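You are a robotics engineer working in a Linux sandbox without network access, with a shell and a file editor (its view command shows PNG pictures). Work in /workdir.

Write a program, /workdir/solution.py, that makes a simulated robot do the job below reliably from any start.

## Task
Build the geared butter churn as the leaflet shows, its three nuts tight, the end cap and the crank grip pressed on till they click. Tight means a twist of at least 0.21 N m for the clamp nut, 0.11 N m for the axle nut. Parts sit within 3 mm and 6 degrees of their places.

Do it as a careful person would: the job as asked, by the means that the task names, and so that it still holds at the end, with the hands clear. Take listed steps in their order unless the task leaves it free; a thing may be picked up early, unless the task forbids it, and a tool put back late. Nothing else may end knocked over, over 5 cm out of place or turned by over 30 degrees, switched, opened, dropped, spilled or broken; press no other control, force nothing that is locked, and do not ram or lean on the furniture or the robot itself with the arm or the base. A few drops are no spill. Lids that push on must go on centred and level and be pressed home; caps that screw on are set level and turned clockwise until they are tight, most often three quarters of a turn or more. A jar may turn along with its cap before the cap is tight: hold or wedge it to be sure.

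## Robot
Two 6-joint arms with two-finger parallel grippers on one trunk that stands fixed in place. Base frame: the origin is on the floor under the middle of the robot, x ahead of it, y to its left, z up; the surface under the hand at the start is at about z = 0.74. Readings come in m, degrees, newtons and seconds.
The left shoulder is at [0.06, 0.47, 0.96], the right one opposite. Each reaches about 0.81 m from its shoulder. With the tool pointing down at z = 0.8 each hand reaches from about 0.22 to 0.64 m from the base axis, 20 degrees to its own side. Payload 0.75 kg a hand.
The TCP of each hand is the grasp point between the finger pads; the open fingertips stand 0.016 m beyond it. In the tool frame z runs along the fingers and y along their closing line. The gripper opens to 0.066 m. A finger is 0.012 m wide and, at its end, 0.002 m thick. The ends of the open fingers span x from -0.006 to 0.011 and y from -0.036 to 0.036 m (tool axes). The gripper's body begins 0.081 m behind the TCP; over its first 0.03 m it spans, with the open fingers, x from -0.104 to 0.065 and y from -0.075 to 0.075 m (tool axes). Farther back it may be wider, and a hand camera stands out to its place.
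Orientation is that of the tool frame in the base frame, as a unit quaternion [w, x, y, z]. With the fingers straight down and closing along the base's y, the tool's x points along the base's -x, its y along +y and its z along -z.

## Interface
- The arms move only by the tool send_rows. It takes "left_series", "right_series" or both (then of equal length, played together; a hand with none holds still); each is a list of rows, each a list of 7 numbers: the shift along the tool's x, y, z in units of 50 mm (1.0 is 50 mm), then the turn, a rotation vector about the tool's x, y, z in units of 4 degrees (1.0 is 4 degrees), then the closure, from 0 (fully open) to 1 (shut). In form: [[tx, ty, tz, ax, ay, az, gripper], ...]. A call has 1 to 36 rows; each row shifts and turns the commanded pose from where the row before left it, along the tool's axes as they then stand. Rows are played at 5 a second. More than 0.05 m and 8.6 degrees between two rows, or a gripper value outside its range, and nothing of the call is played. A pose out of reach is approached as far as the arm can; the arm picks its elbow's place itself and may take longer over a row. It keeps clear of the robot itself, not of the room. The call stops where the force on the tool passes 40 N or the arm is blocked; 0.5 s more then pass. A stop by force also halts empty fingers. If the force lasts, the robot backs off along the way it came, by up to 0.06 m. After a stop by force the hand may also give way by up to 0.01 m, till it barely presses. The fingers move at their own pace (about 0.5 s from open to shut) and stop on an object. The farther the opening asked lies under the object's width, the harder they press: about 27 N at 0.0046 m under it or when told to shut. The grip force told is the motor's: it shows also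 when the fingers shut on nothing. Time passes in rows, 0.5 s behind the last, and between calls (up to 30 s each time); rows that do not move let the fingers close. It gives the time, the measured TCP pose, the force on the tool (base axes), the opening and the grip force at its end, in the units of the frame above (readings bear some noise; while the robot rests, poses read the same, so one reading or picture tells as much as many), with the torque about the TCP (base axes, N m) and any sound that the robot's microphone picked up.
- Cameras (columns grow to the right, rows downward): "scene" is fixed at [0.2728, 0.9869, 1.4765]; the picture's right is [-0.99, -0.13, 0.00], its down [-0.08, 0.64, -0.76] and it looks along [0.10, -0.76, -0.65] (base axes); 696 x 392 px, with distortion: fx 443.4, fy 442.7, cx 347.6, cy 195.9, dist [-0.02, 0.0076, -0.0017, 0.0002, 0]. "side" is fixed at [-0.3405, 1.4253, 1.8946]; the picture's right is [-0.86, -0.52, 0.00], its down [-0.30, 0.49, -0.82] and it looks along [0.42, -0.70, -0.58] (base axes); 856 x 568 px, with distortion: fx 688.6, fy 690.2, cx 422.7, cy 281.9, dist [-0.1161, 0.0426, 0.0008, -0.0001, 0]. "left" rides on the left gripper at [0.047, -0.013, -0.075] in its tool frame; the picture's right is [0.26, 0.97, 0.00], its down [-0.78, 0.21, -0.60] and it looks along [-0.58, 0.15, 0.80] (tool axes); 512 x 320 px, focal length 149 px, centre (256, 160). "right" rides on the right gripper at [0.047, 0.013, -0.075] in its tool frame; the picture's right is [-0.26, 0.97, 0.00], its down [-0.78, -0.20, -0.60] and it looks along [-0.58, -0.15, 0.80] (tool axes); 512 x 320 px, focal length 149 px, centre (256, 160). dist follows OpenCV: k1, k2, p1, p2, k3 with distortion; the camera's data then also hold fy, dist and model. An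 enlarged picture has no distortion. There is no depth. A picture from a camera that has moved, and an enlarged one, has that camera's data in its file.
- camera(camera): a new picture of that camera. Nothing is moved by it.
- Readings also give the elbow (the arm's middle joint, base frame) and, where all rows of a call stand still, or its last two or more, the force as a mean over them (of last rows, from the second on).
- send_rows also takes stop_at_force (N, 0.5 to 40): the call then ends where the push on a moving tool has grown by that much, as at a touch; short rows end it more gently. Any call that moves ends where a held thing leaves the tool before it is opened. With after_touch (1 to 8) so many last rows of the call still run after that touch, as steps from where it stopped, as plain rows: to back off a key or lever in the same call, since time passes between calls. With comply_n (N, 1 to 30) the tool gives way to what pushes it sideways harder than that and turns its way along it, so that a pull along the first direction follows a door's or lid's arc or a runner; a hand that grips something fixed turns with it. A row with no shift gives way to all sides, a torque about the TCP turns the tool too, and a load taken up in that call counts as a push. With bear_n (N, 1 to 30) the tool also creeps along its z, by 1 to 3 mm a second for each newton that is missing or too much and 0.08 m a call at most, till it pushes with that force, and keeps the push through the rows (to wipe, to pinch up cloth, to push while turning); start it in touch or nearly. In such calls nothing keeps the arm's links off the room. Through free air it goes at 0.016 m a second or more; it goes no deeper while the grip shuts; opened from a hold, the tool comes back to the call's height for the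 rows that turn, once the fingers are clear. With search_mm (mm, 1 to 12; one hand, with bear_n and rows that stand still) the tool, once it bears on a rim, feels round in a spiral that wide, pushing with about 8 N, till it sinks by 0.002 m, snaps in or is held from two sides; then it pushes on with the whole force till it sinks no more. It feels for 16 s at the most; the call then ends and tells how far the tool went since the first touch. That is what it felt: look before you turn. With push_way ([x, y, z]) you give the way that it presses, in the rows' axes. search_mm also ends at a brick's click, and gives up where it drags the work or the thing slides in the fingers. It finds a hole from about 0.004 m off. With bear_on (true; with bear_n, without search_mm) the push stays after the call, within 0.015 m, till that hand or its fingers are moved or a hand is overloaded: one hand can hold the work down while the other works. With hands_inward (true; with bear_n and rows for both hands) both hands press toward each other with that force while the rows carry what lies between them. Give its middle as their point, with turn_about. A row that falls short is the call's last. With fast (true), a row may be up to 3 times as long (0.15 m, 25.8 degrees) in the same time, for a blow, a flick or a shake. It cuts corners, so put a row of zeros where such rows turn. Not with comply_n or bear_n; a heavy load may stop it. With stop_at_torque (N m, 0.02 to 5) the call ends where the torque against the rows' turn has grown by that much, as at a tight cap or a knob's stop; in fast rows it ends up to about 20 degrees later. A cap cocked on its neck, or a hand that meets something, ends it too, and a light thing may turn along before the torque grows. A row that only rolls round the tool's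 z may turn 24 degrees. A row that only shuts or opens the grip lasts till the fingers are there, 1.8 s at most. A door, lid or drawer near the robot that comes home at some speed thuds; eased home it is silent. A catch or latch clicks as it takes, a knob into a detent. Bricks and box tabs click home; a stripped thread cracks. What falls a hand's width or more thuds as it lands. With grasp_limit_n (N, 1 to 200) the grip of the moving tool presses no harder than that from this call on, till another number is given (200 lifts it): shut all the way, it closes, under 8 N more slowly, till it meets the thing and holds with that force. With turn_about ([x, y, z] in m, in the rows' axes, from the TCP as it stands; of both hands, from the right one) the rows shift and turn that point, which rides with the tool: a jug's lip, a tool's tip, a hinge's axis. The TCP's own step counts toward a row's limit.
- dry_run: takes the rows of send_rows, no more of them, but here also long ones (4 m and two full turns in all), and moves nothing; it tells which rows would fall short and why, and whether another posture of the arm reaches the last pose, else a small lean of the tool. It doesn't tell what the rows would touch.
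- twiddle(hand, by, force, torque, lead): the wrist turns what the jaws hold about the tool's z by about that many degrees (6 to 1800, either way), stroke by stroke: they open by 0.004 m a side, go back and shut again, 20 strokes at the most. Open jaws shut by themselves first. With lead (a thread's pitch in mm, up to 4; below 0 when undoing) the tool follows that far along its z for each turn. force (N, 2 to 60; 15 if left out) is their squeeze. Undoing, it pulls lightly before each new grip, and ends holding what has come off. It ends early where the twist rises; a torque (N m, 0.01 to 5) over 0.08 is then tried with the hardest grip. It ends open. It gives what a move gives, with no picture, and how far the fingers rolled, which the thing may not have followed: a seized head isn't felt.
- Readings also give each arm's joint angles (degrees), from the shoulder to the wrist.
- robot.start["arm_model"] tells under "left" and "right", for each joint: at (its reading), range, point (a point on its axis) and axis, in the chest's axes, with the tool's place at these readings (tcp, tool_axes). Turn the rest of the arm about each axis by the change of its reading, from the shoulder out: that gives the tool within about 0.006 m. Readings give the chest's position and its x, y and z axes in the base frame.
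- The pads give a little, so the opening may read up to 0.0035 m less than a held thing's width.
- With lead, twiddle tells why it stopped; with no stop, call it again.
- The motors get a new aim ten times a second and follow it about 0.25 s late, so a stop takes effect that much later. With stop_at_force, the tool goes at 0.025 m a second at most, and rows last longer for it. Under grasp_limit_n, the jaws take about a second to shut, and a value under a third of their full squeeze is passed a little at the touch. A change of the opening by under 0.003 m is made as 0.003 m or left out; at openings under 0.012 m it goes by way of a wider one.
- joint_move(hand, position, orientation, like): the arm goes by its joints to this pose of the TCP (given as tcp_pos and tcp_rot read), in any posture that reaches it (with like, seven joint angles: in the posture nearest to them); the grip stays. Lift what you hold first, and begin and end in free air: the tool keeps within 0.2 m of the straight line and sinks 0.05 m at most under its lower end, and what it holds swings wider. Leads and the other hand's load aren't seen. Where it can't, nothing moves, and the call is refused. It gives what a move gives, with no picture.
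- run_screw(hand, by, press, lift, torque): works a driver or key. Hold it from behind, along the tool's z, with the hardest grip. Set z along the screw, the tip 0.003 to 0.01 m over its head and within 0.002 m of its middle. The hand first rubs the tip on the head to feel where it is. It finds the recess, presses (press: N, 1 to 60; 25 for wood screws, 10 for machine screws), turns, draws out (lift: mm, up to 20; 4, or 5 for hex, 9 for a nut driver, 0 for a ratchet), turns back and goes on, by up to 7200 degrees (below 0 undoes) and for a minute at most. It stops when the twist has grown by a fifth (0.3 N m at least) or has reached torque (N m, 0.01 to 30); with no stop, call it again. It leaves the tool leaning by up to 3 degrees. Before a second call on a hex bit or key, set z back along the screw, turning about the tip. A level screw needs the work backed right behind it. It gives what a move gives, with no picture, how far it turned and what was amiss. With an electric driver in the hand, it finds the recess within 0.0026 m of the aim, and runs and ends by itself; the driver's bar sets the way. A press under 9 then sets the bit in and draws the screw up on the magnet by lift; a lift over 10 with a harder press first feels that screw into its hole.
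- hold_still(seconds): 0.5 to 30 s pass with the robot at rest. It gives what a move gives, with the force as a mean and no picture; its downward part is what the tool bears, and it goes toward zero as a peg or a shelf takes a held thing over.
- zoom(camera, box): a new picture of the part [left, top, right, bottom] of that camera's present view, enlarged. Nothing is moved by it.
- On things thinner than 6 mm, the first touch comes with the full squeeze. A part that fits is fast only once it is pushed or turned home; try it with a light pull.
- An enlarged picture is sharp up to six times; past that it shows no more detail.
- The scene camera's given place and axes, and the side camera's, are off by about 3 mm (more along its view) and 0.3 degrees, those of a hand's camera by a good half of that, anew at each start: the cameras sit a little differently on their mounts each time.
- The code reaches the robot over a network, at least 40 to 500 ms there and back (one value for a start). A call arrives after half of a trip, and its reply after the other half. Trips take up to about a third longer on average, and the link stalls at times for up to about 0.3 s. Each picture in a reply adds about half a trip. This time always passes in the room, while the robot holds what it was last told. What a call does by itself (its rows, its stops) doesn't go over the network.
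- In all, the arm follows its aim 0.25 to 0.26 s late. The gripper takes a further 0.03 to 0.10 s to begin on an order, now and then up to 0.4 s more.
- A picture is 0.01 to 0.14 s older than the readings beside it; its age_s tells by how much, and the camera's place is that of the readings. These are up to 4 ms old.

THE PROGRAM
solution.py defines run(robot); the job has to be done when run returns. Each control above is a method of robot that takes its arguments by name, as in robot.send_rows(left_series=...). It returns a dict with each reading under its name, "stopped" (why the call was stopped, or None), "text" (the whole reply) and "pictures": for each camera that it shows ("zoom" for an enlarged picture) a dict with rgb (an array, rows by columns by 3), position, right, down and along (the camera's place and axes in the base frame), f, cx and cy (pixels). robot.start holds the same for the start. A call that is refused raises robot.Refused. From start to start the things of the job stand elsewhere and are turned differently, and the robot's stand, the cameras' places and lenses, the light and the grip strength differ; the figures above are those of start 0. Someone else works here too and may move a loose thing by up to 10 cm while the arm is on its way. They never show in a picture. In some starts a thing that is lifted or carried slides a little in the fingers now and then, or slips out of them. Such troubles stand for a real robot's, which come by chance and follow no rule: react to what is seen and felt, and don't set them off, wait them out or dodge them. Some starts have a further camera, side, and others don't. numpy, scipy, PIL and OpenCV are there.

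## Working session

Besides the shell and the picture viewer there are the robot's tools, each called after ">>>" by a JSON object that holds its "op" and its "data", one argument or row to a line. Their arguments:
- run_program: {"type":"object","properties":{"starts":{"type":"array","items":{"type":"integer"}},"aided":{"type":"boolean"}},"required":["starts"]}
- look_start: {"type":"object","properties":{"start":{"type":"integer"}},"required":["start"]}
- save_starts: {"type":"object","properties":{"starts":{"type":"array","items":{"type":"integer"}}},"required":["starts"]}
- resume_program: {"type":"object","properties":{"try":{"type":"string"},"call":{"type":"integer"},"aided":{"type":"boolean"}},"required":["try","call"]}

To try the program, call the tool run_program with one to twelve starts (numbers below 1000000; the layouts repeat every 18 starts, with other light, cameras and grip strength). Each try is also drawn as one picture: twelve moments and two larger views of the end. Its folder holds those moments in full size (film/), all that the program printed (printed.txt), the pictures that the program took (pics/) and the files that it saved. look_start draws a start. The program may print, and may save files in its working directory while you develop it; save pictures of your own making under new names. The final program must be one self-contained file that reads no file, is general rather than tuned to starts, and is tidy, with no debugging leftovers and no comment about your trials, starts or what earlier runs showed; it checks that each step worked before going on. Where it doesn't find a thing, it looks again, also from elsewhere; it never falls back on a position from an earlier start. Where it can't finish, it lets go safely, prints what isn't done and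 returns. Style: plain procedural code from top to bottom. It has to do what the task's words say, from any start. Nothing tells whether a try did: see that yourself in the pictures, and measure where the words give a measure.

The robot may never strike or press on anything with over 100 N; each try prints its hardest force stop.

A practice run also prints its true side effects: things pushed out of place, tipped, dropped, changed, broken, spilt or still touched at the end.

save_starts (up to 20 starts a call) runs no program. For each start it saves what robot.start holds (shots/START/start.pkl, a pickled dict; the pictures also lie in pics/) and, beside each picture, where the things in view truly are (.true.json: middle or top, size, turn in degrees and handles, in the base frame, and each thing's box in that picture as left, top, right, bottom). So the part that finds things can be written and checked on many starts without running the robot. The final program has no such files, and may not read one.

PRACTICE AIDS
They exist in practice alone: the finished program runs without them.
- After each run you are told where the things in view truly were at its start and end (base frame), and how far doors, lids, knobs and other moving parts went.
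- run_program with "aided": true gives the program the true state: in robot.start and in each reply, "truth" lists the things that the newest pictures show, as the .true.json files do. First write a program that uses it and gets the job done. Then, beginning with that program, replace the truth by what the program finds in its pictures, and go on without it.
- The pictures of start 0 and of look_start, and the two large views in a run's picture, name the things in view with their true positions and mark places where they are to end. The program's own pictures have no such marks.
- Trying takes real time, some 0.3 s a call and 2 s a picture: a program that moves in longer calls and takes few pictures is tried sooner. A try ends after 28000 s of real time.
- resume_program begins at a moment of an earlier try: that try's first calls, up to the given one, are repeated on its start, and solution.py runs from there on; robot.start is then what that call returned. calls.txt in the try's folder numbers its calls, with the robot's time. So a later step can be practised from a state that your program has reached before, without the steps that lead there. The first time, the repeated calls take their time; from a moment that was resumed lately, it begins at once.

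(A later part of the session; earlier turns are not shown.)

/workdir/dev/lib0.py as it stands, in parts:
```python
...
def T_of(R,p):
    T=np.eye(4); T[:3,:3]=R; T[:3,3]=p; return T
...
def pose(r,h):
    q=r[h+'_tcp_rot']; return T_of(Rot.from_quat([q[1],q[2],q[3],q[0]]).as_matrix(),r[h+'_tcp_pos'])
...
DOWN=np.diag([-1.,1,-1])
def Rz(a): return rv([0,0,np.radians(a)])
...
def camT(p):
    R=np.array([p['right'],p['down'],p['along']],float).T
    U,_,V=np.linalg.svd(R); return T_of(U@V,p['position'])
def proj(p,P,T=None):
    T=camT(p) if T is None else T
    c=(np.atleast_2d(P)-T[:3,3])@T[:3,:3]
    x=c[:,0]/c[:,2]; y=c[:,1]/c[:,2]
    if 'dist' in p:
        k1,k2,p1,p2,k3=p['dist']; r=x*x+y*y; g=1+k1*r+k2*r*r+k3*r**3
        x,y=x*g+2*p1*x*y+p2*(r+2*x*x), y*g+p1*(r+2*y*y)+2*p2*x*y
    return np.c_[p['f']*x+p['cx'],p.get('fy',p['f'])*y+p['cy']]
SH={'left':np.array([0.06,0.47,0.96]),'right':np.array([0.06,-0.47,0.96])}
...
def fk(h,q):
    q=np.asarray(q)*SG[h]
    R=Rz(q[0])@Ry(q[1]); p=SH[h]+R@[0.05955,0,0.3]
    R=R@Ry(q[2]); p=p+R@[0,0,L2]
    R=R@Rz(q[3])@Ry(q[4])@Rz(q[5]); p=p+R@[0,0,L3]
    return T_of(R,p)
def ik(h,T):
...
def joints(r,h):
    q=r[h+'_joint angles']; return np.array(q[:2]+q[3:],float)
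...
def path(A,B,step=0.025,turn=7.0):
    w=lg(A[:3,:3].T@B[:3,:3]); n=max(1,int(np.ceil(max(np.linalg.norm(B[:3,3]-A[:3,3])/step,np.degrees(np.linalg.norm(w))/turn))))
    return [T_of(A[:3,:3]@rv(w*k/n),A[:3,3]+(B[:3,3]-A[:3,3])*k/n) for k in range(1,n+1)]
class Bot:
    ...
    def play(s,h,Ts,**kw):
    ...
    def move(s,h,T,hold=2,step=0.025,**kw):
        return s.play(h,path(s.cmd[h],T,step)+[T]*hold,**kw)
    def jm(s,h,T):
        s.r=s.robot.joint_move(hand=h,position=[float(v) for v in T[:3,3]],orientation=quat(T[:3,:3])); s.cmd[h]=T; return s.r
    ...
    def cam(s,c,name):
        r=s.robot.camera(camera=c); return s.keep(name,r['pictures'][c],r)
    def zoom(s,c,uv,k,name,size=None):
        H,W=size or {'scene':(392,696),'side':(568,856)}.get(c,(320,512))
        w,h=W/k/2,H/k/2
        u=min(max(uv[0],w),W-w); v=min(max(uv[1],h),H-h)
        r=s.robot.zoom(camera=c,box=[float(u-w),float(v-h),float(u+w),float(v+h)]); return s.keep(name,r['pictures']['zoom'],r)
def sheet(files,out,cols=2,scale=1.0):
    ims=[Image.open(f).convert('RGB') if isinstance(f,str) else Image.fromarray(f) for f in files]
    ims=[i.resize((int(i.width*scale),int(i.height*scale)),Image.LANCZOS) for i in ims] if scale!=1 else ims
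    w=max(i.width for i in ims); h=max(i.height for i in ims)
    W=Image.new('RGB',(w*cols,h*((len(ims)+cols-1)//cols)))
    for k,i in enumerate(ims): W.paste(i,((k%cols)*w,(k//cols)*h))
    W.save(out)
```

>>> {"op": "run_program", "data": {
  "starts": [4,8,11],
  "aided": true
}}

```text
start 4: the program ran to its end; ended at 18 s after 30 calls; force stops 0; side effects: none; picture: runs/004_start4/film.png
truly, at the start (base frame, m): churn stand middle [0.489, -0.007, 0.814], turned -89.0 degrees; churn jar middle [0.596, 0.215, 0.795], turned 52.0 degrees; churn paddle middle [0.519, 0.369, 0.816], turned -179.0 degrees; seal ring middle [0.395, 0.268, 0.746], turned -77.0 degrees; gear plate middle [0.513, -0.197, 0.771], turned -2.0 degrees; shaft bush middle [0.371, 0.117, 0.748], turned 65.0 degrees; small gear middle [0.374, -0.018, 0.749], turned -35.0 degrees; large gear middle [0.462, -0.358, 0.754], turned -86.0 degrees; clamp nut middle [0.65, 0.096, 0.748], turned 35.0 degrees; clamp nut middle [0.358, 0.058, 0.748], turned -46.0 degrees; axle nut middle [0.358, -0.277, 0.748], turned -23.0 degrees; end cap middle [0.36, 0.158, 0.747], turned 78.0 degrees; crank grip middle [0.37, -0.147, 0.751], turned -160.0 degrees
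truly, at the end (base frame, m): churn stand middle [0.489, -0.007, 0.814], turned -89.0 degrees; churn jar middle [0.596, 0.215, 0.795], turned 52.0 degrees; churn paddle middle [0.519, 0.369, 0.816], turned -179.0 degrees; seal ring middle [0.395, 0.268, 0.746], turned -77.0 degrees; gear plate middle [0.513, -0.197, 0.771], turned -2.0 degrees; shaft bush middle [0.371, 0.117, 0.748], turned 65.0 degrees; small gear middle [0.374, -0.018, 0.749], turned -35.0 degrees; large gear middle [0.462, -0.358, 0.754], turned -86.0 degrees; clamp nut middle [0.65, 0.096, 0.748], turned 35.0 degrees; clamp nut middle [0.358, 0.058, 0.748], turned -46.0 degrees; axle nut middle [0.358, -0.277, 0.748], turned -23.0 degrees; end cap middle [0.36, 0.158, 0.747], turned 78.0 degrees; crank grip middle [0.37, -0.147, 0.751], turned -160.0 degrees
[]

start 8: the program ran to its end; ended at 19 s after 30 calls; force stops 0; side effects: none; picture: runs/004_start8/film.png
truly, at the start (base frame, m): churn stand middle [0.43, 0.05, 0.814], turned -90.0 degrees; churn jar middle [0.596, 0.086, 0.795], turned 86.0 degrees; churn paddle middle [0.397, 0.39, 0.816], turned -7.0 degrees; seal ring middle [0.382, 0.256, 0.746], turned -65.0 degrees; gear plate middle [0.491, -0.242, 0.771], turned -85.0 degrees; shaft bush middle [0.221, 0.048, 0.748], turned -40.0 degrees; small gear middle [0.303, 0.075, 0.749], turned 32.0 degrees; large gear middle [0.289, -0.139, 0.754], turned -10.0 degrees; clamp nut middle [0.555, 0.197, 0.748], turned -23.0 degrees; clamp nut middle [0.523, -0.119, 0.748], turned -108.0 degrees; axle nut middle [0.362, -0.34, 0.748], turned -46.0 degrees; end cap middle [0.624, 0.328, 0.747], turned -70.0 degrees; crank grip middle [0.408, -0.111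, 0.751], turned -41.0 degrees
truly, at the end (base frame, m): churn stand middle [0.43, 0.05, 0.814], turned -90.0 degrees; churn jar middle [0.596, 0.086, 0.795], turned 86.0 degrees; churn paddle middle [0.397, 0.39, 0.816], turned -7.0 degrees; seal ring middle [0.382, 0.256, 0.746], turned -65.0 degrees; gear plate middle [0.491, -0.242, 0.771], turned -85.0 degrees; shaft bush middle [0.221, 0.048, 0.748], turned -40.0 degrees; small gear middle [0.303, 0.075, 0.749], turned 32.0 degrees; large gear middle [0.289, -0.139, 0.754], turned -10.0 degrees; clamp nut middle [0.555, 0.197, 0.748], turned -23.0 degrees; clamp nut middle [0.523, -0.119, 0.748], turned -108.0 degrees; axle nut middle [0.362, -0.34, 0.748], turned -46.0 degrees; end cap middle [0.624, 0.328, 0.747], turned -70.0 degrees; crank grip middle [0.408, -0.111, 0.751], turned -41.0 degrees
[]

start 11: the program ran to its end; ended at 27 s after 30 calls; force stops 0; side effects: none; picture: runs/004_start11/film.png
truly, at the start (base frame, m): churn stand middle [0.576, 0.087, 0.814], turned -96.0 degrees; churn jar middle [0.358, 0.401, 0.795], turned -71.0 degrees; churn paddle middle [0.622, 0.362, 0.816], turned -86.0 degrees; seal ring middle [0.325, 0.235, 0.746], turned -75.0 degrees; gear plate middle [0.531, -0.152, 0.771], turned -75.0 degrees; shaft bush middle [0.41, -0.072, 0.748], turned 26.0 degrees; small gear middle [0.456, 0.062, 0.749], turned 108.0 degrees; large gear middle [0.283, -0.045, 0.754], turned 168.0 degrees; clamp nut middle [0.267, 0.037, 0.748], turned 37.0 degrees; clamp nut middle [0.394, 0.038, 0.748], turned 116.0 degrees; axle nut middle [0.598, -0.354, 0.748], turned 156.0 degrees; end cap middle [0.334, 0.101, 0.747], turned -112.0 degrees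; crank grip middle [0.363, -0.199, 0.751], turned -109.0 degrees
truly, at the end (base frame, m): churn stand middle [0.576, 0.087, 0.814], turned -96.0 degrees; churn jar middle [0.358, 0.401, 0.795], turned -71.0 degrees; churn paddle middle [0.622, 0.362, 0.816], turned -86.0 degrees; seal ring middle [0.325, 0.235, 0.746], turned -75.0 degrees; gear plate middle [0.531, -0.152, 0.771], turned -75.0 degrees; shaft bush middle [0.41, -0.072, 0.748], turned 26.0 degrees; small gear middle [0.456, 0.062, 0.749], turned 108.0 degrees; large gear middle [0.283, -0.045, 0.754], turned 168.0 degrees; clamp nut middle [0.267, 0.037, 0.748], turned 37.0 degrees; clamp nut middle [0.394, 0.038, 0.748], turned 116.0 degrees; axle nut middle [0.598, -0.354, 0.748], turned 156.0 degrees; end cap middle [0.334, 0.101, 0.747], turned -112.0 degrees; crank grip middle [0.363, -0.199, 0.751], turned -109.0 degrees
[]
```

```bash
cd /workdir; ls runs; ls runs/004*/ | grep pkl | tr '\n' ' '; python3 -c "
import pickle,glob
p=pickle.load(open(glob.glob('runs/004*/scene.pkl')[0],'rb')); print(p['truth'][:2])"
```

```text
002_start8
003_start0
004_start11
004_start4
004_start8
scene.pkl scene_axle_nut_10.pkl scene_churn_jar_1.pkl scene_churn_paddle_2.pkl scene_churn_stand_0.pkl scene_clamp_nut_8.pkl scene_clamp_nut_9.pkl scene_crank_grip_12.pkl scene_end_cap_11.pkl scene_gear_plate_4.pkl scene_large_gear_7.pkl scene_seal_ring_3.pkl scene_shaft_bush_5.pkl scene_small_gear_6.pkl side.pkl side_axle_nut_10.pkl side_churn_jar_1.pkl side_churn_paddle_2.pkl side_churn_stand_0.pkl side_clamp_nut_8.pkl side_clamp_nut_9.pkl side_crank_grip_12.pkl side_end_cap_11.pkl side_gear_plate_4.pkl side_large_gear_7.pkl side_seal_ring_3.pkl side_shaft_bush_5.pkl side_small_gear_6.pkl scene.pkl scene_axle_nut_10.pkl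 scene_churn_jar_1.pkl scene_churn_paddle_2.pkl scene_churn_stand_0.pkl scene_clamp_nut_8.pkl scene_clamp_nut_9.pkl scene_crank_grip_12.pkl scene_end_cap_11.pkl scene_gear_plate_4.pkl scene_large_gear_7.pkl scene_seal_ring_3.pkl scene_shaft_bush_5.pkl scene_small_gear_6.pkl side.pkl side_axle_nut_10.pkl side_churn_jar_1.pkl side_churn_paddle_2.pkl side_churn_stand_0.pkl side_clamp_nut_8.pkl side_clamp_nut_9.pkl side_crank_grip_12.pkl side_end_cap_11.pkl side_gear_plate_4.pkl side_large_gear_7.pkl side_seal_ring_3.pkl side_shaft_bush_5.pkl side_small_gear_6.pkl scene.pkl scene_axle_nut_10.pkl scene_churn_jar_1.pkl scene_churn_paddle_2.pkl scene_churn_stand_0.pkl scene_clamp_nut_8.pkl scene_clamp_nut_9.pkl scene_crank_grip_12.pkl scene_end_cap_11.pkl scene_gear_plate_4.pkl scene_large_gear_7.pkl scene_seal_ring_3.pkl scene_shaft_bush_5.pkl scene_small_gear_6.pkl side.pkl side_axle_nut_10.pkl side_churn_jar_1.pkl side_churn_paddle_2.pkl side_churn_stand_0.pkl side_clamp_nut_8.pkl side_clamp_nut_9.pkl side_crank_grip_12.pkl side_end_cap_11.pkl side_gear_plate_4.pkl side_large_gear_7.pkl side_seal_ring_3.pkl side_shaft_bush_5.pkl side_small_gear_6.pkl [{'name': 'churn stand', 'centre': [0.576, 0.087, 0.814], 'size': [0.18, 0.124, 0.147], 'yaw': -96.0, 'tilt': 0, 'foot_top_z': [0.74, 0.887]}, {'name': 'churn jar', 'centre': [0.358, 0.401, 0.795], 'size': [0.1, 0.1, 0.11], 'yaw': -71.0, 'tilt': 0, 'foot_top_z': [0.74, 0.85]}]
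```

```bash
cd /workdir; cat > solution.py <<'E'
import sys; sys.path.insert(0,'/workdir/dev')
from lib0 import *
def run(robot):
    b=Bot(robot)
    truth=robot.start['truth']
    for i,t in enumerate(truth):
        if t['name']=='leaflet': continue
        n=t['name'].replace(' ','_'); c=np.array(t['centre'])
        h='left' if c[1]>0 else 'right'
        o='left' if h=='right' else 'right'
        b.move(o,T_of(DOWN,[0.25,SH[o][1]*0.8,1.05]),step=0.04)
        d=c-SH[h]; yaw=np.degrees(np.arctan2(d[1],d[0]))
        R=Rz(yaw)@DOWN
        p=c.copy(); p[2]=t['foot_top_z'][1]+0.04
        if np.hypot(*d[:2])>0.56: p[:2]=SH[h][:2]+d[:2]/np.hypot(*d[:2])*0.56
        cur=b.cmd[h].copy(); cur[2,3]=0.96
        b.move(h,cur,hold=0); b.move(h,T_of(R,[p[0],p[1],0.96]),hold=0,step=0.04); b.move(h,T_of(R,p),hold=4)
        q=b.cam(h,f'{n}_{i}_full')
        dist=np.linalg.norm(q['position']-c)
        k=max(1.5,min(6,0.7*320/(max(t['size'])*1.2*q['f']/dist)))
        b.zoom(h,proj(q,c)[0],k,f'{n}_{i}_z')
        print(n,h,np.round((pose(b.r,h)[:3,3]-p)*1e3,1),np.round(joints(b.r,h)-ik(h,b.cmd[h]),2))
    
E
```

```text
(no output)
```

>>> {"op": "run_program", "data": {
  "starts": [4],
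  "aided": true
}}

```text
start 4: the program ran to its end; ended at 116 s after 78 calls; force stops 1, the hardest at 47 N; side effects: none; picture: runs/005_start4/film.png
truly, at the start (base frame, m): churn stand middle [0.489, -0.007, 0.814], turned -89.0 degrees; churn jar middle [0.596, 0.215, 0.795], turned 52.0 degrees; churn paddle middle [0.519, 0.369, 0.816], turned -179.0 degrees; seal ring middle [0.395, 0.268, 0.746], turned -77.0 degrees; gear plate middle [0.513, -0.197, 0.771], turned -2.0 degrees; shaft bush middle [0.371, 0.117, 0.748], turned 65.0 degrees; small gear middle [0.374, -0.018, 0.749], turned -35.0 degrees; large gear middle [0.462, -0.358, 0.754], turned -86.0 degrees; clamp nut middle [0.65, 0.096, 0.748], turned 35.0 degrees; clamp nut middle [0.358, 0.058, 0.748], turned -46.0 degrees; axle nut middle [0.358, -0.277, 0.748], turned -23.0 degrees; end cap middle [0.36, 0.158, 0.747], turned 78.0 degrees; crank grip middle [0.37, -0.147, 0.751], turned -160.0 degrees
truly, at the end (base frame, m): churn stand middle [0.489, -0.007, 0.814], turned -89.0 degrees; churn jar middle [0.614, 0.206, 0.795], turned 51.0 degrees; churn paddle middle [0.519, 0.369, 0.816], turned -179.0 degrees; seal ring middle [0.395, 0.268, 0.746], turned -77.0 degrees; gear plate middle [0.513, -0.197, 0.771], turned -2.0 degrees; shaft bush middle [0.371, 0.117, 0.748], turned 65.0 degrees; small gear middle [0.374, -0.018, 0.749], turned -35.0 degrees; large gear middle [0.462, -0.358, 0.754], turned -86.0 degrees; clamp nut middle [0.65, 0.096, 0.748], turned 35.0 degrees; clamp nut middle [0.358, 0.058, 0.748], turned -46.0 degrees; axle nut middle [0.358, -0.277, 0.748], turned -23.0 degrees; end cap middle [0.36, 0.158, 0.747], turned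 78.0 degrees; crank grip middle [0.37, -0.147, 0.751], turned -160.0 degrees; leaflet middle [0.753, -0.209, 0.873], turned -97.0 degrees
churn_stand right [-0.3  1.5 -7.9] [ 0.12  1.59 -1.56  0.    0.97  0.2 ]
churn_jar left [ -1.8  -3.6 -10.1] [ 0.36  1.51 -0.94  0.2   0.53  0.3 ]
churn_paddle left [ 1.7 -0.9  3.8] [-0.11 -0.2  -0.47  0.5   0.17 -0.4 ]
seal_ring left [ 4.1 -2.   5.5] [-0.19 -0.44 -0.68  0.3   0.41  0.  ]
gear_plate right [2.5 0.6 4.6] [-0.28 -0.24 -0.46  0.6   0.1   0.2 ]
shaft_bush left [ 3.6 -0.8  4.8] [-0.22 -0.2  -0.63 -0.2   0.54  0.4 ]
small_gear right [4.7 1.  4. ] [-0.31  0.03 -0.86 -0.1   0.23  0.4 ]
large_gear right [0.8 1.3 3.3] [-0.17 -0.39 -0.05  0.9   0.14 -0.7 ]
stopped stopped in row 9 (left hand): the force on the tool passed its limit at 47 N (the readings are from after the stop); the commanded pose is now the measured one
clamp_nut left [16.5 -4.9 69.5] [-0.    0.01  0.02 -0.1   0.05 -0.02]
clamp_nut left [ 3.4 -3.4  7.2] [ 0.18 -0.57 -0.46 -0.7  -0.17  0.4 ]
axle_nut right [ 1.7 -0.9  0.9] [-0.63 -0.04 -0.06  0.9   0.   -0.7 ]
end_cap left [ 3.6 -1.   5.7] [-0.02 -0.78  0.14 -0.7  -0.45  0.8 ]
crank_grip right [ 2.9 -1.6  1.4] [-0.58 -0.31  0.16  0.6  -0.24 -0.2 ]
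```

```bash
cd /workdir; python3 - <<'E'
import sys,glob; sys.path.insert(0,'/workdir/dev')
from lib0 import *
fs=sorted(glob.glob('runs/005_start4/*_z.png'))
sheet(fs,'/tmp/a.png',3)
ims=[]
for f in sorted(glob.glob('runs/005_start4/*_full.pkl'))[:9]:
    p=pickle.load(open(f,'rb')); im=p['rgb'].copy()
    for t in p['truth']:
        u=proj(p,t['centre'])[0]; cv2.circle(im,(int(u[0]),int(u[1])),2,(255,0,255),-1)
    ims.append(im)
sheet(ims,'/tmp/b.png',3)
E
```

```text
(no output)
```

View /tmp/a.png

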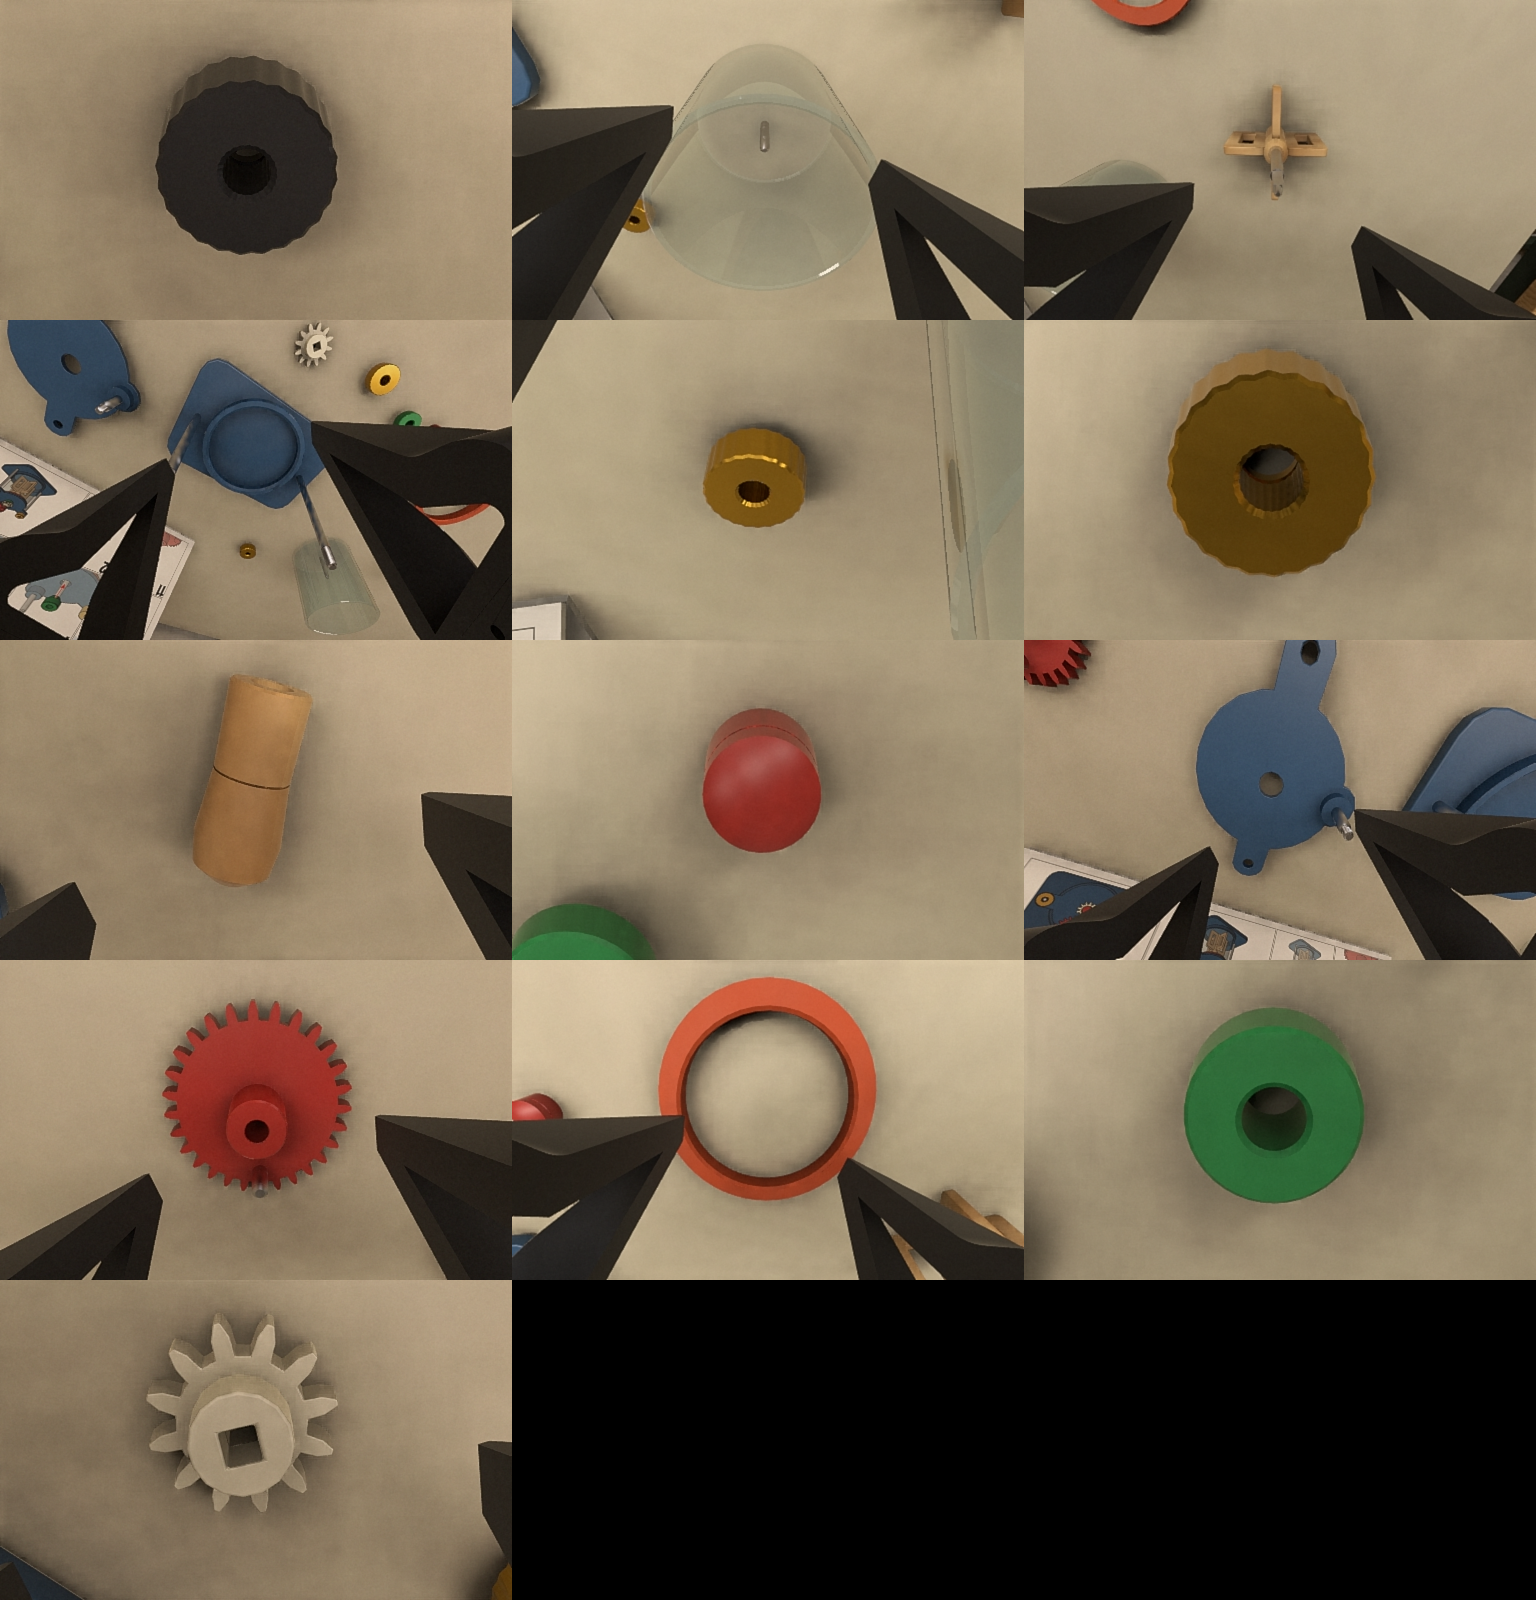

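View /tmp/b.png

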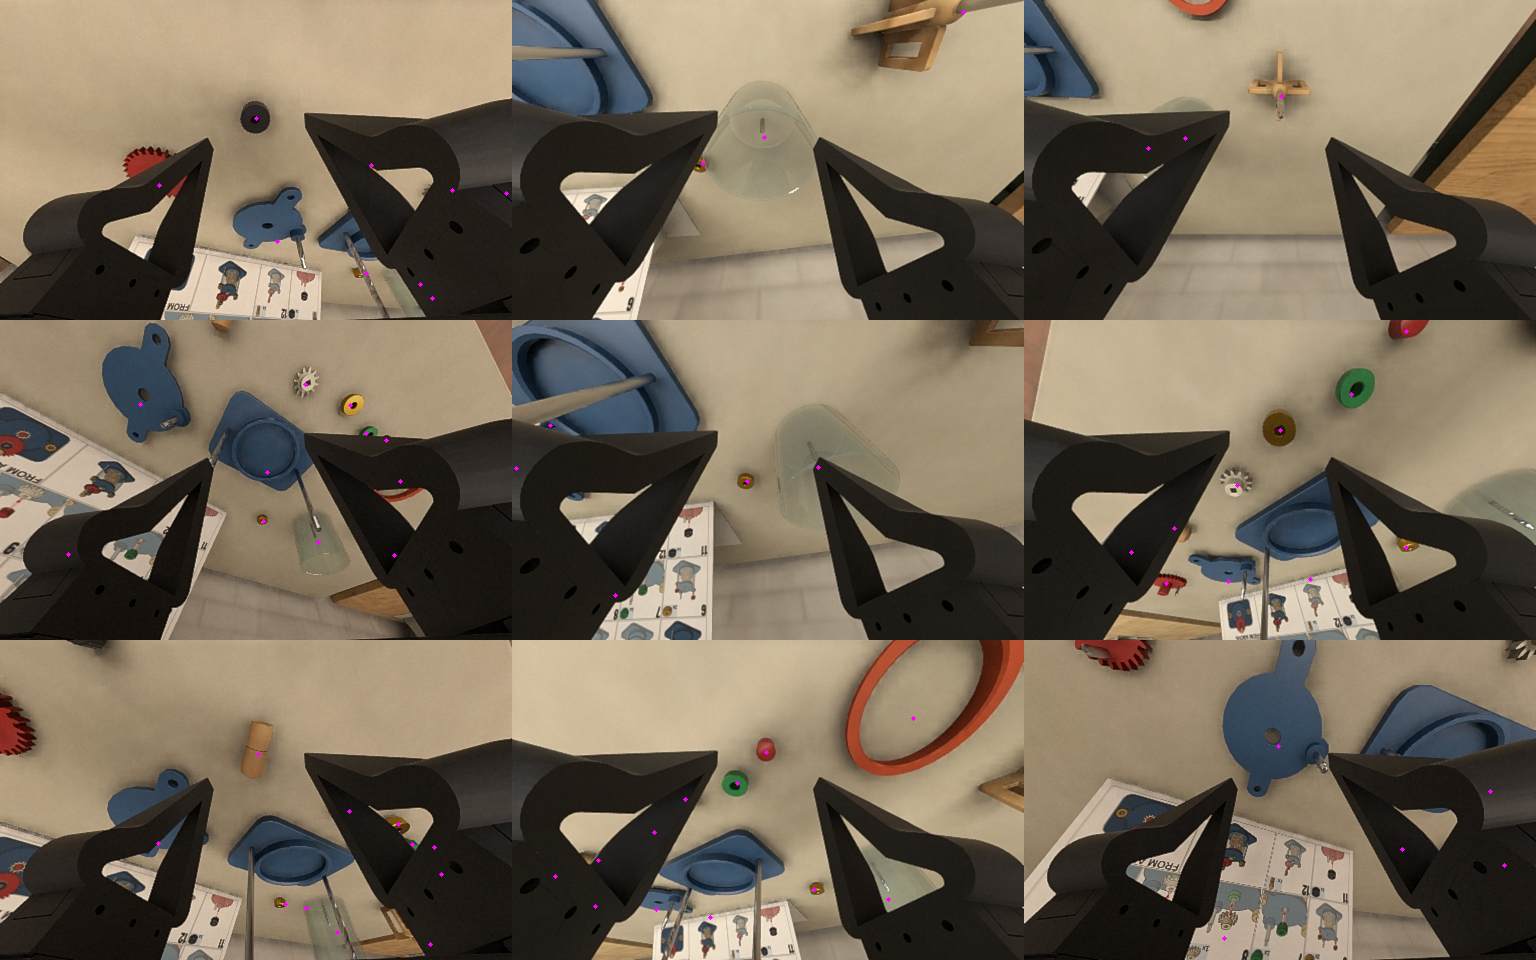

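```bash
cd /workdir; python3 - <<'E'
import sys,glob; sys.path.insert(0,'/workdir/dev')
from lib0 import *
from scipy.optimize import least_squares
for s in range(18):
    d=pickle.load(open(f'shots/{s}/start.pkl','rb'))
    for h in SH:
        p=d['pictures'][h]
        th=[t for t in json.load(open(f'shots/{s}/pics/000_{h}.true.json'))['things'] if t['name'] in('clamp nut','axle nut','end cap','shaft bush','small gear','crank grip') and t['box'][1]>1 and t['box'][0]>1 and t['box'][2]<510]
        if not th: continue
        P=np.array([t['centre'] for t in th]); U=np.array([[(t['box'][0]+t['box'][2])/2,(t['box'][1]+t['box'][3])/2] for t in th])
        print(s,h,np.round(U-proj(p,P),1).tolist())
E
```

```text
Traceback (most recent call last):
  File "<stdin>", line 8, in <module>
KeyError: 'box'
```

```bash
cd /workdir; python3 - <<'E'
import sys,glob; sys.path.insert(0,'/workdir/dev')
from lib0 import *
from scipy.optimize import least_squares
for s in range(18):
    d=pickle.load(open(f'shots/{s}/start.pkl','rb'))
    for h in SH:
        p=d['pictures'][h]
        th=[t for t in json.load(open(f'shots/{s}/pics/000_{h}.true.json'))['things'] if 'box' in t and t['name'] in('clamp nut','axle nut','end cap','shaft bush','small gear','crank grip') and t['box'][1]>1 and t['box'][0]>1 and t['box'][2]<510]
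        if not th: continue
        P=np.array([t['centre'] for t in th]); U=np.array([[(t['box'][0]+t['box'][2])/2,(t['box'][1]+t['box'][3])/2] for t in th])
        print(s,h,np.round(U-proj(p,P),1).tolist())
E
```

```text
0 left [[-5.1, -1.9], [-5.7, -0.7]]
0 right [[-3.5, -2.1], [-3.8, -1.5]]
1 left [[0.1, 2.9], [0.4, 2.7], [2.2, -3.7]]
1 right [[3.2, -7.1], [5.1, 18.7], [7.1, 13.1], [-1.4, -3.2], [0.1, -10.5]]
2 left [[-12.9, -6.9], [-6.6, -0.6]]
2 right [[-5.0, 3.7], [-5.4, 3.7], [-0.5, 3.3], [-0.3, 2.6], [-0.9, 5.6]]
3 left [[2.4, -10.6], [4.9, -6.5], [0.6, -10.9], [9.1, -13.2]]
3 right [[1.3, 18.6], [-15.8, 26.2], [-11.2, 25.9], [4.6, 16.7]]
4 left [[-3.9, -5.6], [-5.1, -7.2], [-2.6, -2.8], [-6.0, -6.3], [-3.2, -5.9], [-13.4, -10.3]]
4 right [[-0.9, -0.1], [-2.5, -2.1], [-1.1, -0.6], [-2.2, -2.7], [-3.0, 0.5], [-2.2, -3.5]]
5 left [[3.3, -7.3], [-3.0, -1.5], [1.4, -6.5], [-3.8, 1.2], [1.8, 1.3]]
5 right [[7.0, 10.7], [0.7, -2.7], [3.3, 0.3], [6.9, 8.4], [2.1, -0.1], [6.1, 1.5], [-0.3, 0.5]]
6 left [[-0.8, 3.4], [18.5, 5.4], [18.8, 12.2], [11.8, 11.0]]
6 right [[-12.7, -0.5], [-8.1, -3.0], [-14.7, 0.7], [-13.2, 3.5], [-17.0, -0.7], [-11.8, 3.8]]
7 left [[2.4, -6.1], [1.6, -7.7], [0.9, -6.1], [1.1, -6.6], [-3.8, -8.3], [0.6, -5.8]]
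7 right [[9.1, -2.8], [14.7, -2.8], [8.6, -3.4]]
8 left [[2.1, -4.4], [2.9, -4.2], [5.1, -4.2], [9.1, 3.6], [5.8, -1.3]]
8 right [[5.9, 9.5], [4.3, 6.2], [6.1, 5.8], [8.0, 5.9], [9.8, 6.7], [6.6, 5.5]]
9 left [[-5.2, -0.2], [-7.8, -12.6], [-8.1, -5.6], [-11.5, -2.7]]
9 right [[-3.1, -1.6], [0.4, -2.2], [1.3, 5.1], [0.1, 1.9], [1.2, 2.9]]
10 left [[-8.9, 1.0], [-8.7, -2.2], [-10.4, -1.3], [-19.1, 3.9]]
10 right [[-0.3, 12.1], [-2.4, 6.0], [3.4, -2.3], [0.9, -2.1]]
11 left [[11.1, 9.3], [9.2, 12.8], [8.4, 8.3], [7.0, 8.6], [21.8, 13.9]]
11 right [[-0.4, 2.5], [-0.1, 2.4], [-0.5, 1.7], [-1.5, 1.8], [-0.2, 2.1]]
12 left [[-1.8, 1.6], [-4.6, 5.8], [-7.3, 6.8], [-6.5, 6.4], [-6.8, 4.8]]
12 right [[3.3, -6.2], [-1.6, -3.6], [6.2, -8.5], [6.7, -7.4], [2.5, -1.0]]
13 left [[5.4, 2.7], [7.2, 3.1], [1.5, 1.8]]
13 right [[2.5, -10.2], [10.0, -16.9], [0.3, -3.5], [7.6, -12.0], [5.4, -0.8]]
14 left [[4.3, 0.3]]
14 right [[-8.6, 0.4], [-4.6, -3.1], [-4.2, -1.0], [-4.8, -1.2], [-9.8, 1.7], [-3.8, -1.4]]
15 left [[-4.9, 2.4], [-2.0, 3.1], [-2.3, 4.4]]
15 right [[6.3, -2.1], [3.1, -3.0], [0.4, -3.9], [2.0, -3.4]]
16 left [[8.6, 8.0], [4.0, 12.2], [-2.3, 12.0], [10.1, 0.9], [15.1, -2.5], [16.8, 7.6]]
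16 right [[4.8, 2.1], [4.8, 6.6], [4.0, 10.3], [1.7, -0.9], [1.0, -2.8], [5.3, -1.1]]
17 left [[-1.3, 0.2], [-2.9, -2.2], [-8.2, 0.7]]
17 right [[6.2, 5.1], [7.0, 1.7], [2.7, 3.0]]
```

```bash
cd /workdir; cat > solution.py <<'E'
import sys; sys.path.insert(0,'/workdir/dev')
from lib0 import *
def run(robot):
    b=Bot(robot); h='left'; log=[]
    b.move('right',T_of(DOWN,[0.25,-0.4,1.05]),step=0.04)
    def qm(): return ik(h,pose(b.r,h))
    for pi,p in enumerate(([0.35,0.35,0.98],[0.42,0.08,0.98])):
        b.jm(h,T_of(DOWN,p)); q0=ik(h,b.cmd[h])
        for a in list(np.arange(0,2.01,0.25))+list(np.arange(1.75,-2.01,-0.25))+list(np.arange(-1.75,0.1,0.25)):
            T=fk(h,q0+a); b.play(h,[T]*3)
            log.append((pi,a,qm()-q0,joints(b.r,h)-q0,b.r['left_ft_force']))
        for k in range(3):
            b.r=robot.hold_still(seconds=3); log.append((pi,0,qm()-q0,joints(b.r,h)-q0,b.r['left_ft_force']))
        for per,n,amp in ((2,16,1.5),(4,24,1.5),(4,32,1.5),(4,16,1.5),(6,30,1.5)):
            for sg in (1,-1):
                b.play(h,[fk(h,q0+sg*2)]*3+[fk(h,q0)]*3)
                Ts=[fk(h,q0-sg*amp*(1-k/n)*np.sign(np.cos(2*np.pi*(k+0.25)/per))) for k in range(n)]+[fk(h,q0)]*2
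                b.play(h,Ts)
                print(pi,per,n,sg,np.round(qm()-q0,2),np.round((pose(b.r,h)[:3,3]-p)*1e3,1))
    pickle.dump(log,open('log.pkl','wb'))
E
cat > dev/plot.py <<'E'
import numpy as np, cv2
def plot(series,size=(500,360),title=''):
    im=np.full((size[1],size[0],3),255,np.uint8)
    al=np.vstack([np.c_[x,y] for x,y in series]); lo=al.min(0); hi=al.max(0); hi=np.maximum(hi,lo+1e-9)
    f=lambda x,y:np.c_[45+(np.array(x)-lo[0])/(hi[0]-lo[0])*(size[0]-55),size[1]-25-(np.array(y)-lo[1])/(hi[1]-lo[1])*(size[1]-45)].astype(np.int32)
    for t in np.linspace(0,1,5):
        v=lo+(hi-lo)*t; p=f([v[0]],[v[1]])[0]
        cv2.line(im,(45,p[1]),(size[0],p[1]),(220,220,220)); cv2.line(im,(p[0],0),(p[0],size[1]-25),(220,220,220))
        cv2.putText(im,'%.3g'%v[1],(0,p[1]),0,0.4,(0,0,0)); cv2.putText(im,'%.3g'%v[0],(p[0]-20,size[1]-8),0,0.4,(0,0,0))
    cols=[(200,0,0),(0,140,0),(0,0,220),(200,120,0),(160,0,160),(0,150,150)]
    for k,(x,y) in enumerate(series):
        P=f(x,y); cv2.polylines(im,[P],False,cols[k%6],1,cv2.LINE_AA)
        for p in P: cv2.circle(im,tuple(int(v) for v in p),2,cols[k%6],-1)
    cv2.putText(im,title,(50,14),0,0.5,(0,0,0)); return im
E
```

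```text
(no output)
```

>>> {"op": "run_program", "data": {
  "starts": [3]
}}

```text
start 3: the program crashed; ended at 58 s after 40 calls; force stops 0; side effects: none; picture: runs/006_start3/film.png
truly, at the start (base frame, m): churn stand middle [0.426, 0.159, 0.814], turned -91.0 degrees; churn jar middle [0.514, 0.381, 0.795], turned -151.0 degrees; churn paddle middle [0.551, 0.596, 0.816], turned 15.0 degrees; seal ring middle [0.328, 0.398, 0.746], turned 24.0 degrees; gear plate middle [0.505, -0.041, 0.771], turned -2.0 degrees; shaft bush middle [0.235, 0.243, 0.748], turned -166.0 degrees; small gear middle [0.302, -0.048, 0.749], turned 124.0 degrees; large gear middle [0.53, -0.249, 0.754], turned -78.0 degrees; clamp nut middle [0.324, 0.196, 0.748], turned -59.0 degrees; clamp nut middle [0.544, 0.157, 0.748], turned -35.0 degrees; axle nut middle [0.304, 0.141, 0.748], turned 174.0 degrees; end cap middle [0.352, 0.569, 0.747], turned -57.0 degrees; crank grip middle [0.286, -0.146, 0.751], turned 11.0 degrees; leaflet middle [0.754, -0.101, 0.873], turned -94.0 degrees
truly, at the end (base frame, m): churn stand middle [0.426, 0.159, 0.814], turned -91.0 degrees; churn jar middle [0.514, 0.381, 0.795], turned -151.0 degrees; churn paddle middle [0.551, 0.596, 0.816], turned 15.0 degrees; seal ring middle [0.328, 0.398, 0.746], turned 24.0 degrees; gear plate middle [0.505, -0.041, 0.771], turned -2.0 degrees; shaft bush middle [0.235, 0.243, 0.748], turned -166.0 degrees; small gear middle [0.302, -0.048, 0.749], turned 124.0 degrees; large gear middle [0.53, -0.249, 0.754], turned -78.0 degrees; clamp nut middle [0.324, 0.196, 0.748], turned -59.0 degrees; clamp nut middle [0.544, 0.157, 0.748], turned -35.0 degrees; axle nut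 middle [0.304, 0.141, 0.748], turned 174.0 degrees; end cap middle [0.352, 0.569, 0.747], turned -57.0 degrees; crank grip middle [0.286, -0.146, 0.751], turned 11.0 degrees
Traceback (most recent call last):
  File "solution.py", line 18, in run
    b.play(h,Ts)
    ~~~~~~^^^^^^
  File "/workdir/dev/lib0.py", line 65, in play
    s.r=s.robot.send_rows(**{h+'_series':rows},**kw)
        ~~~~~~~~~~~~~~~~~^^^^^^^^^^^^^^^^^^^^^^^^^^^
Refused: row 2 steps farther than a row can; nothing moved
```

```bash
cd /workdir; python3 - <<'E'
import sys,glob; sys.path.insert(0,'/workdir/dev')
from lib0 import *; from plot import plot
L=pickle.load(open(glob.glob('runs/006*/log.pkl')[0],'rb'))
sheet([plot([([l[1] for l in L if l[0]==pi],[l[2][j]-l[1] for l in L if l[0]==pi]) for pi in (0,1)],(420,280),'j%d'%j) for j in range(6)],'/tmp/a.png',3)
E
```

```text
Traceback (most recent call last):
  File "<stdin>", line 3, in <module>
IndexError: list index out of range
```

View /tmp/a.png

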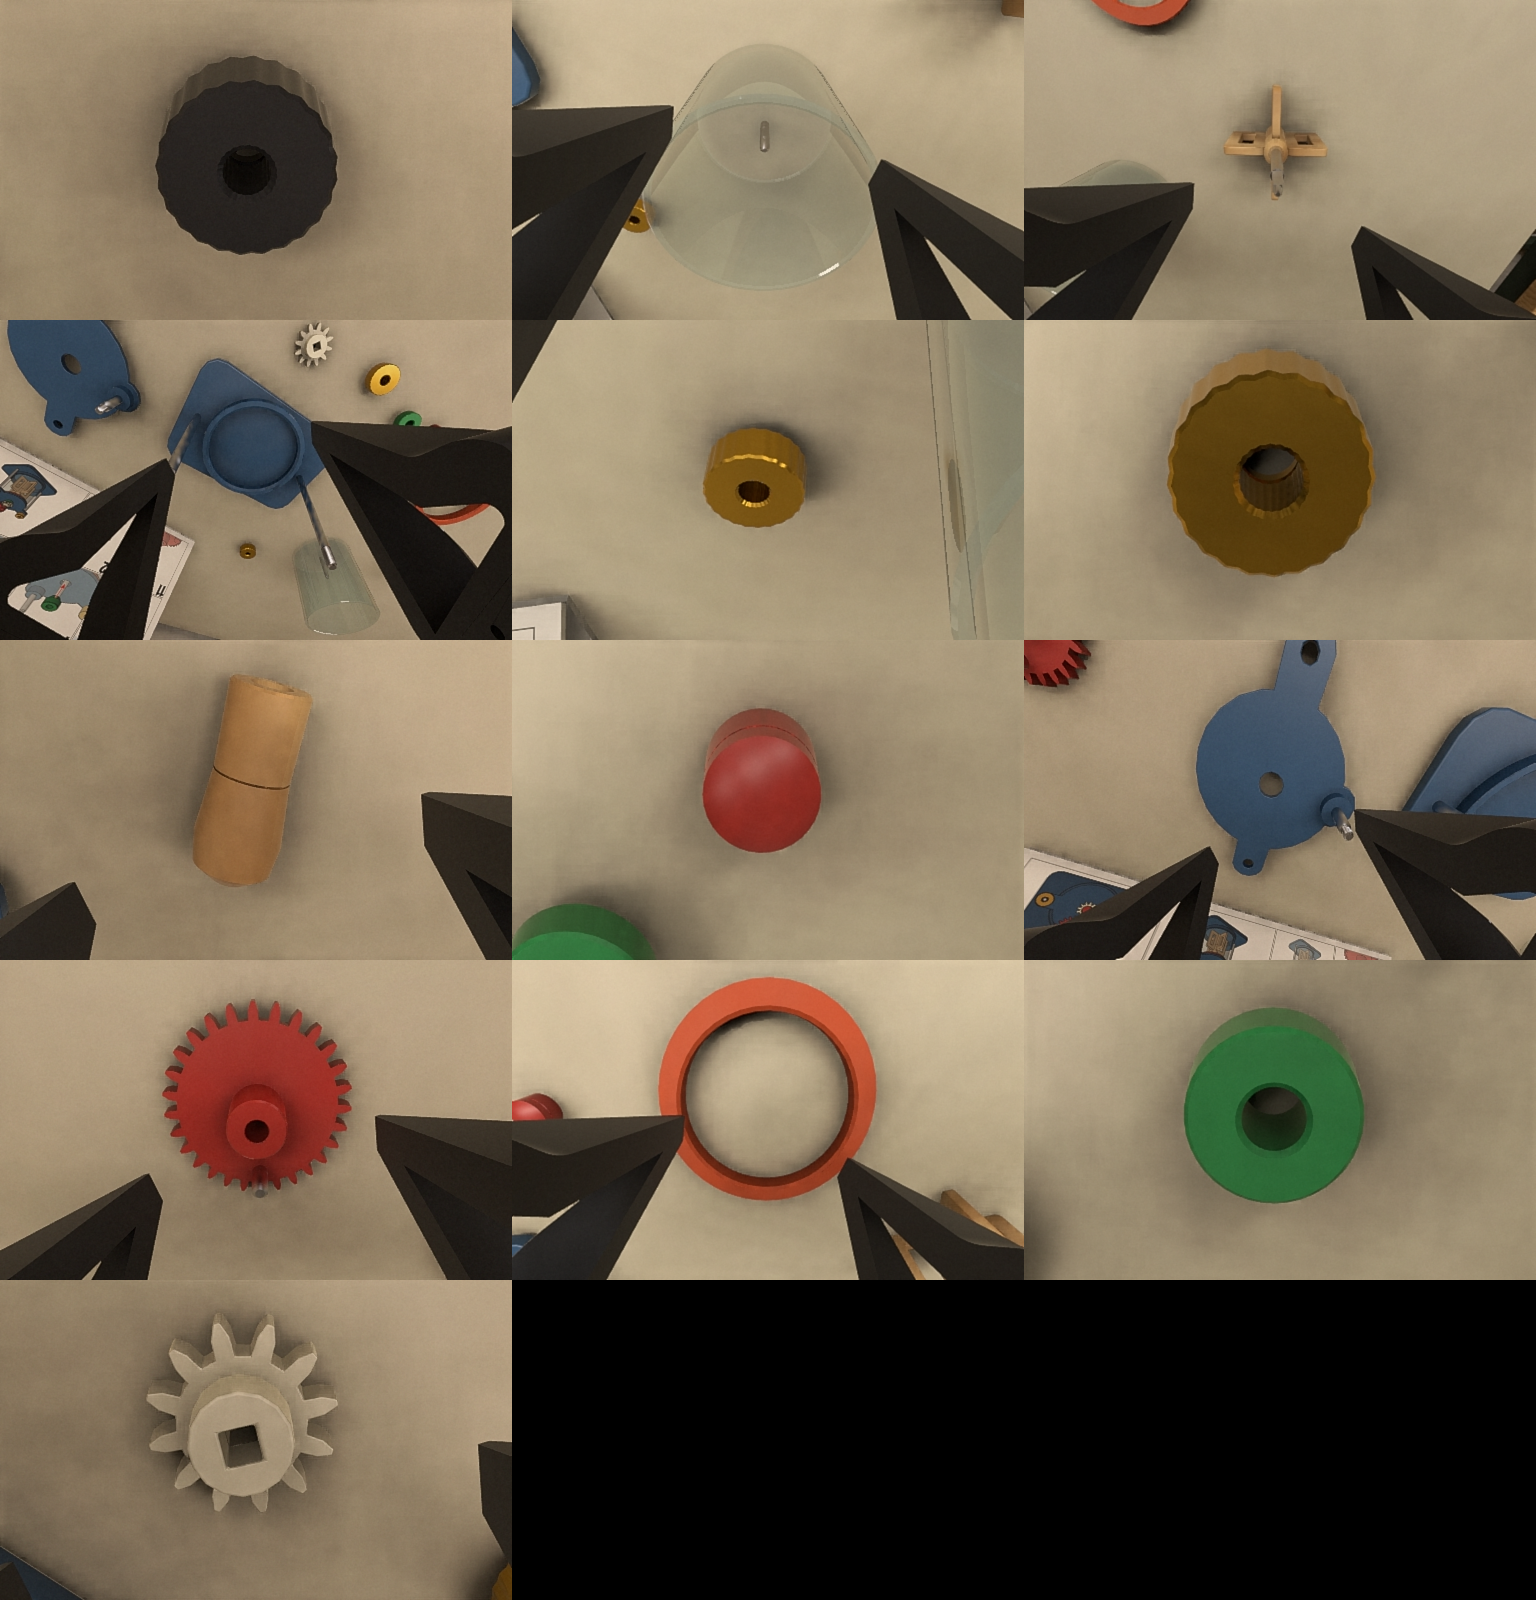

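```bash
cd /workdir; cat > solution.py <<'E'
import sys; sys.path.insert(0,'/workdir/dev')
from lib0 import *
def run(robot):
    b=Bot(robot); h='left'; log=[]
    b.move('right',T_of(DOWN,[0.25,-0.4,1.05]),step=0.04)
    def qm(): return ik(h,pose(b.r,h))
    S=np.array([1,1,-1,1,1,1.])
    for pi,p in enumerate(([0.35,0.35,0.98],[0.42,0.08,0.98])):
        b.jm(h,T_of(DOWN,p)); q0=ik(h,b.cmd[h])
        for a in list(np.arange(0,2.01,0.25))+list(np.arange(1.75,-2.01,-0.25))+list(np.arange(-1.75,0.1,0.25)):
            T=fk(h,q0+a*S); b.play(h,[T]*3)
            log.append((pi,a*S,qm()-q0,joints(b.r,h)-q0,b.r['left_ft_force']))
        for k in range(3):
            b.r=robot.hold_still(seconds=3); log.append((pi,0*S,qm()-q0,joints(b.r,h)-q0,b.r['left_ft_force']))
        pickle.dump(log,open('log.pkl','wb'))
        for per,n,amp in ((2,16,1.2),(4,24,1.2),(4,32,1.2),(4,16,1.2),(6,30,1.2)):
            for sg in (1,-1):
                b.play(h,[fk(h,q0+sg*2*S)]*3+[fk(h,q0)]*3)
                Ts=[fk(h,q0-sg*S*amp*(1-k/n)*np.sign(np.cos(2*np.pi*(k+0.25)/per))) for k in range(n)]+[fk(h,q0)]*2
                b.play(h,Ts)
                print(pi,per,n,sg,np.round(qm()-q0,2),np.round((pose(b.r,h)[:3,3]-p)*1e3,1))
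E
```

```text
(no output)
```

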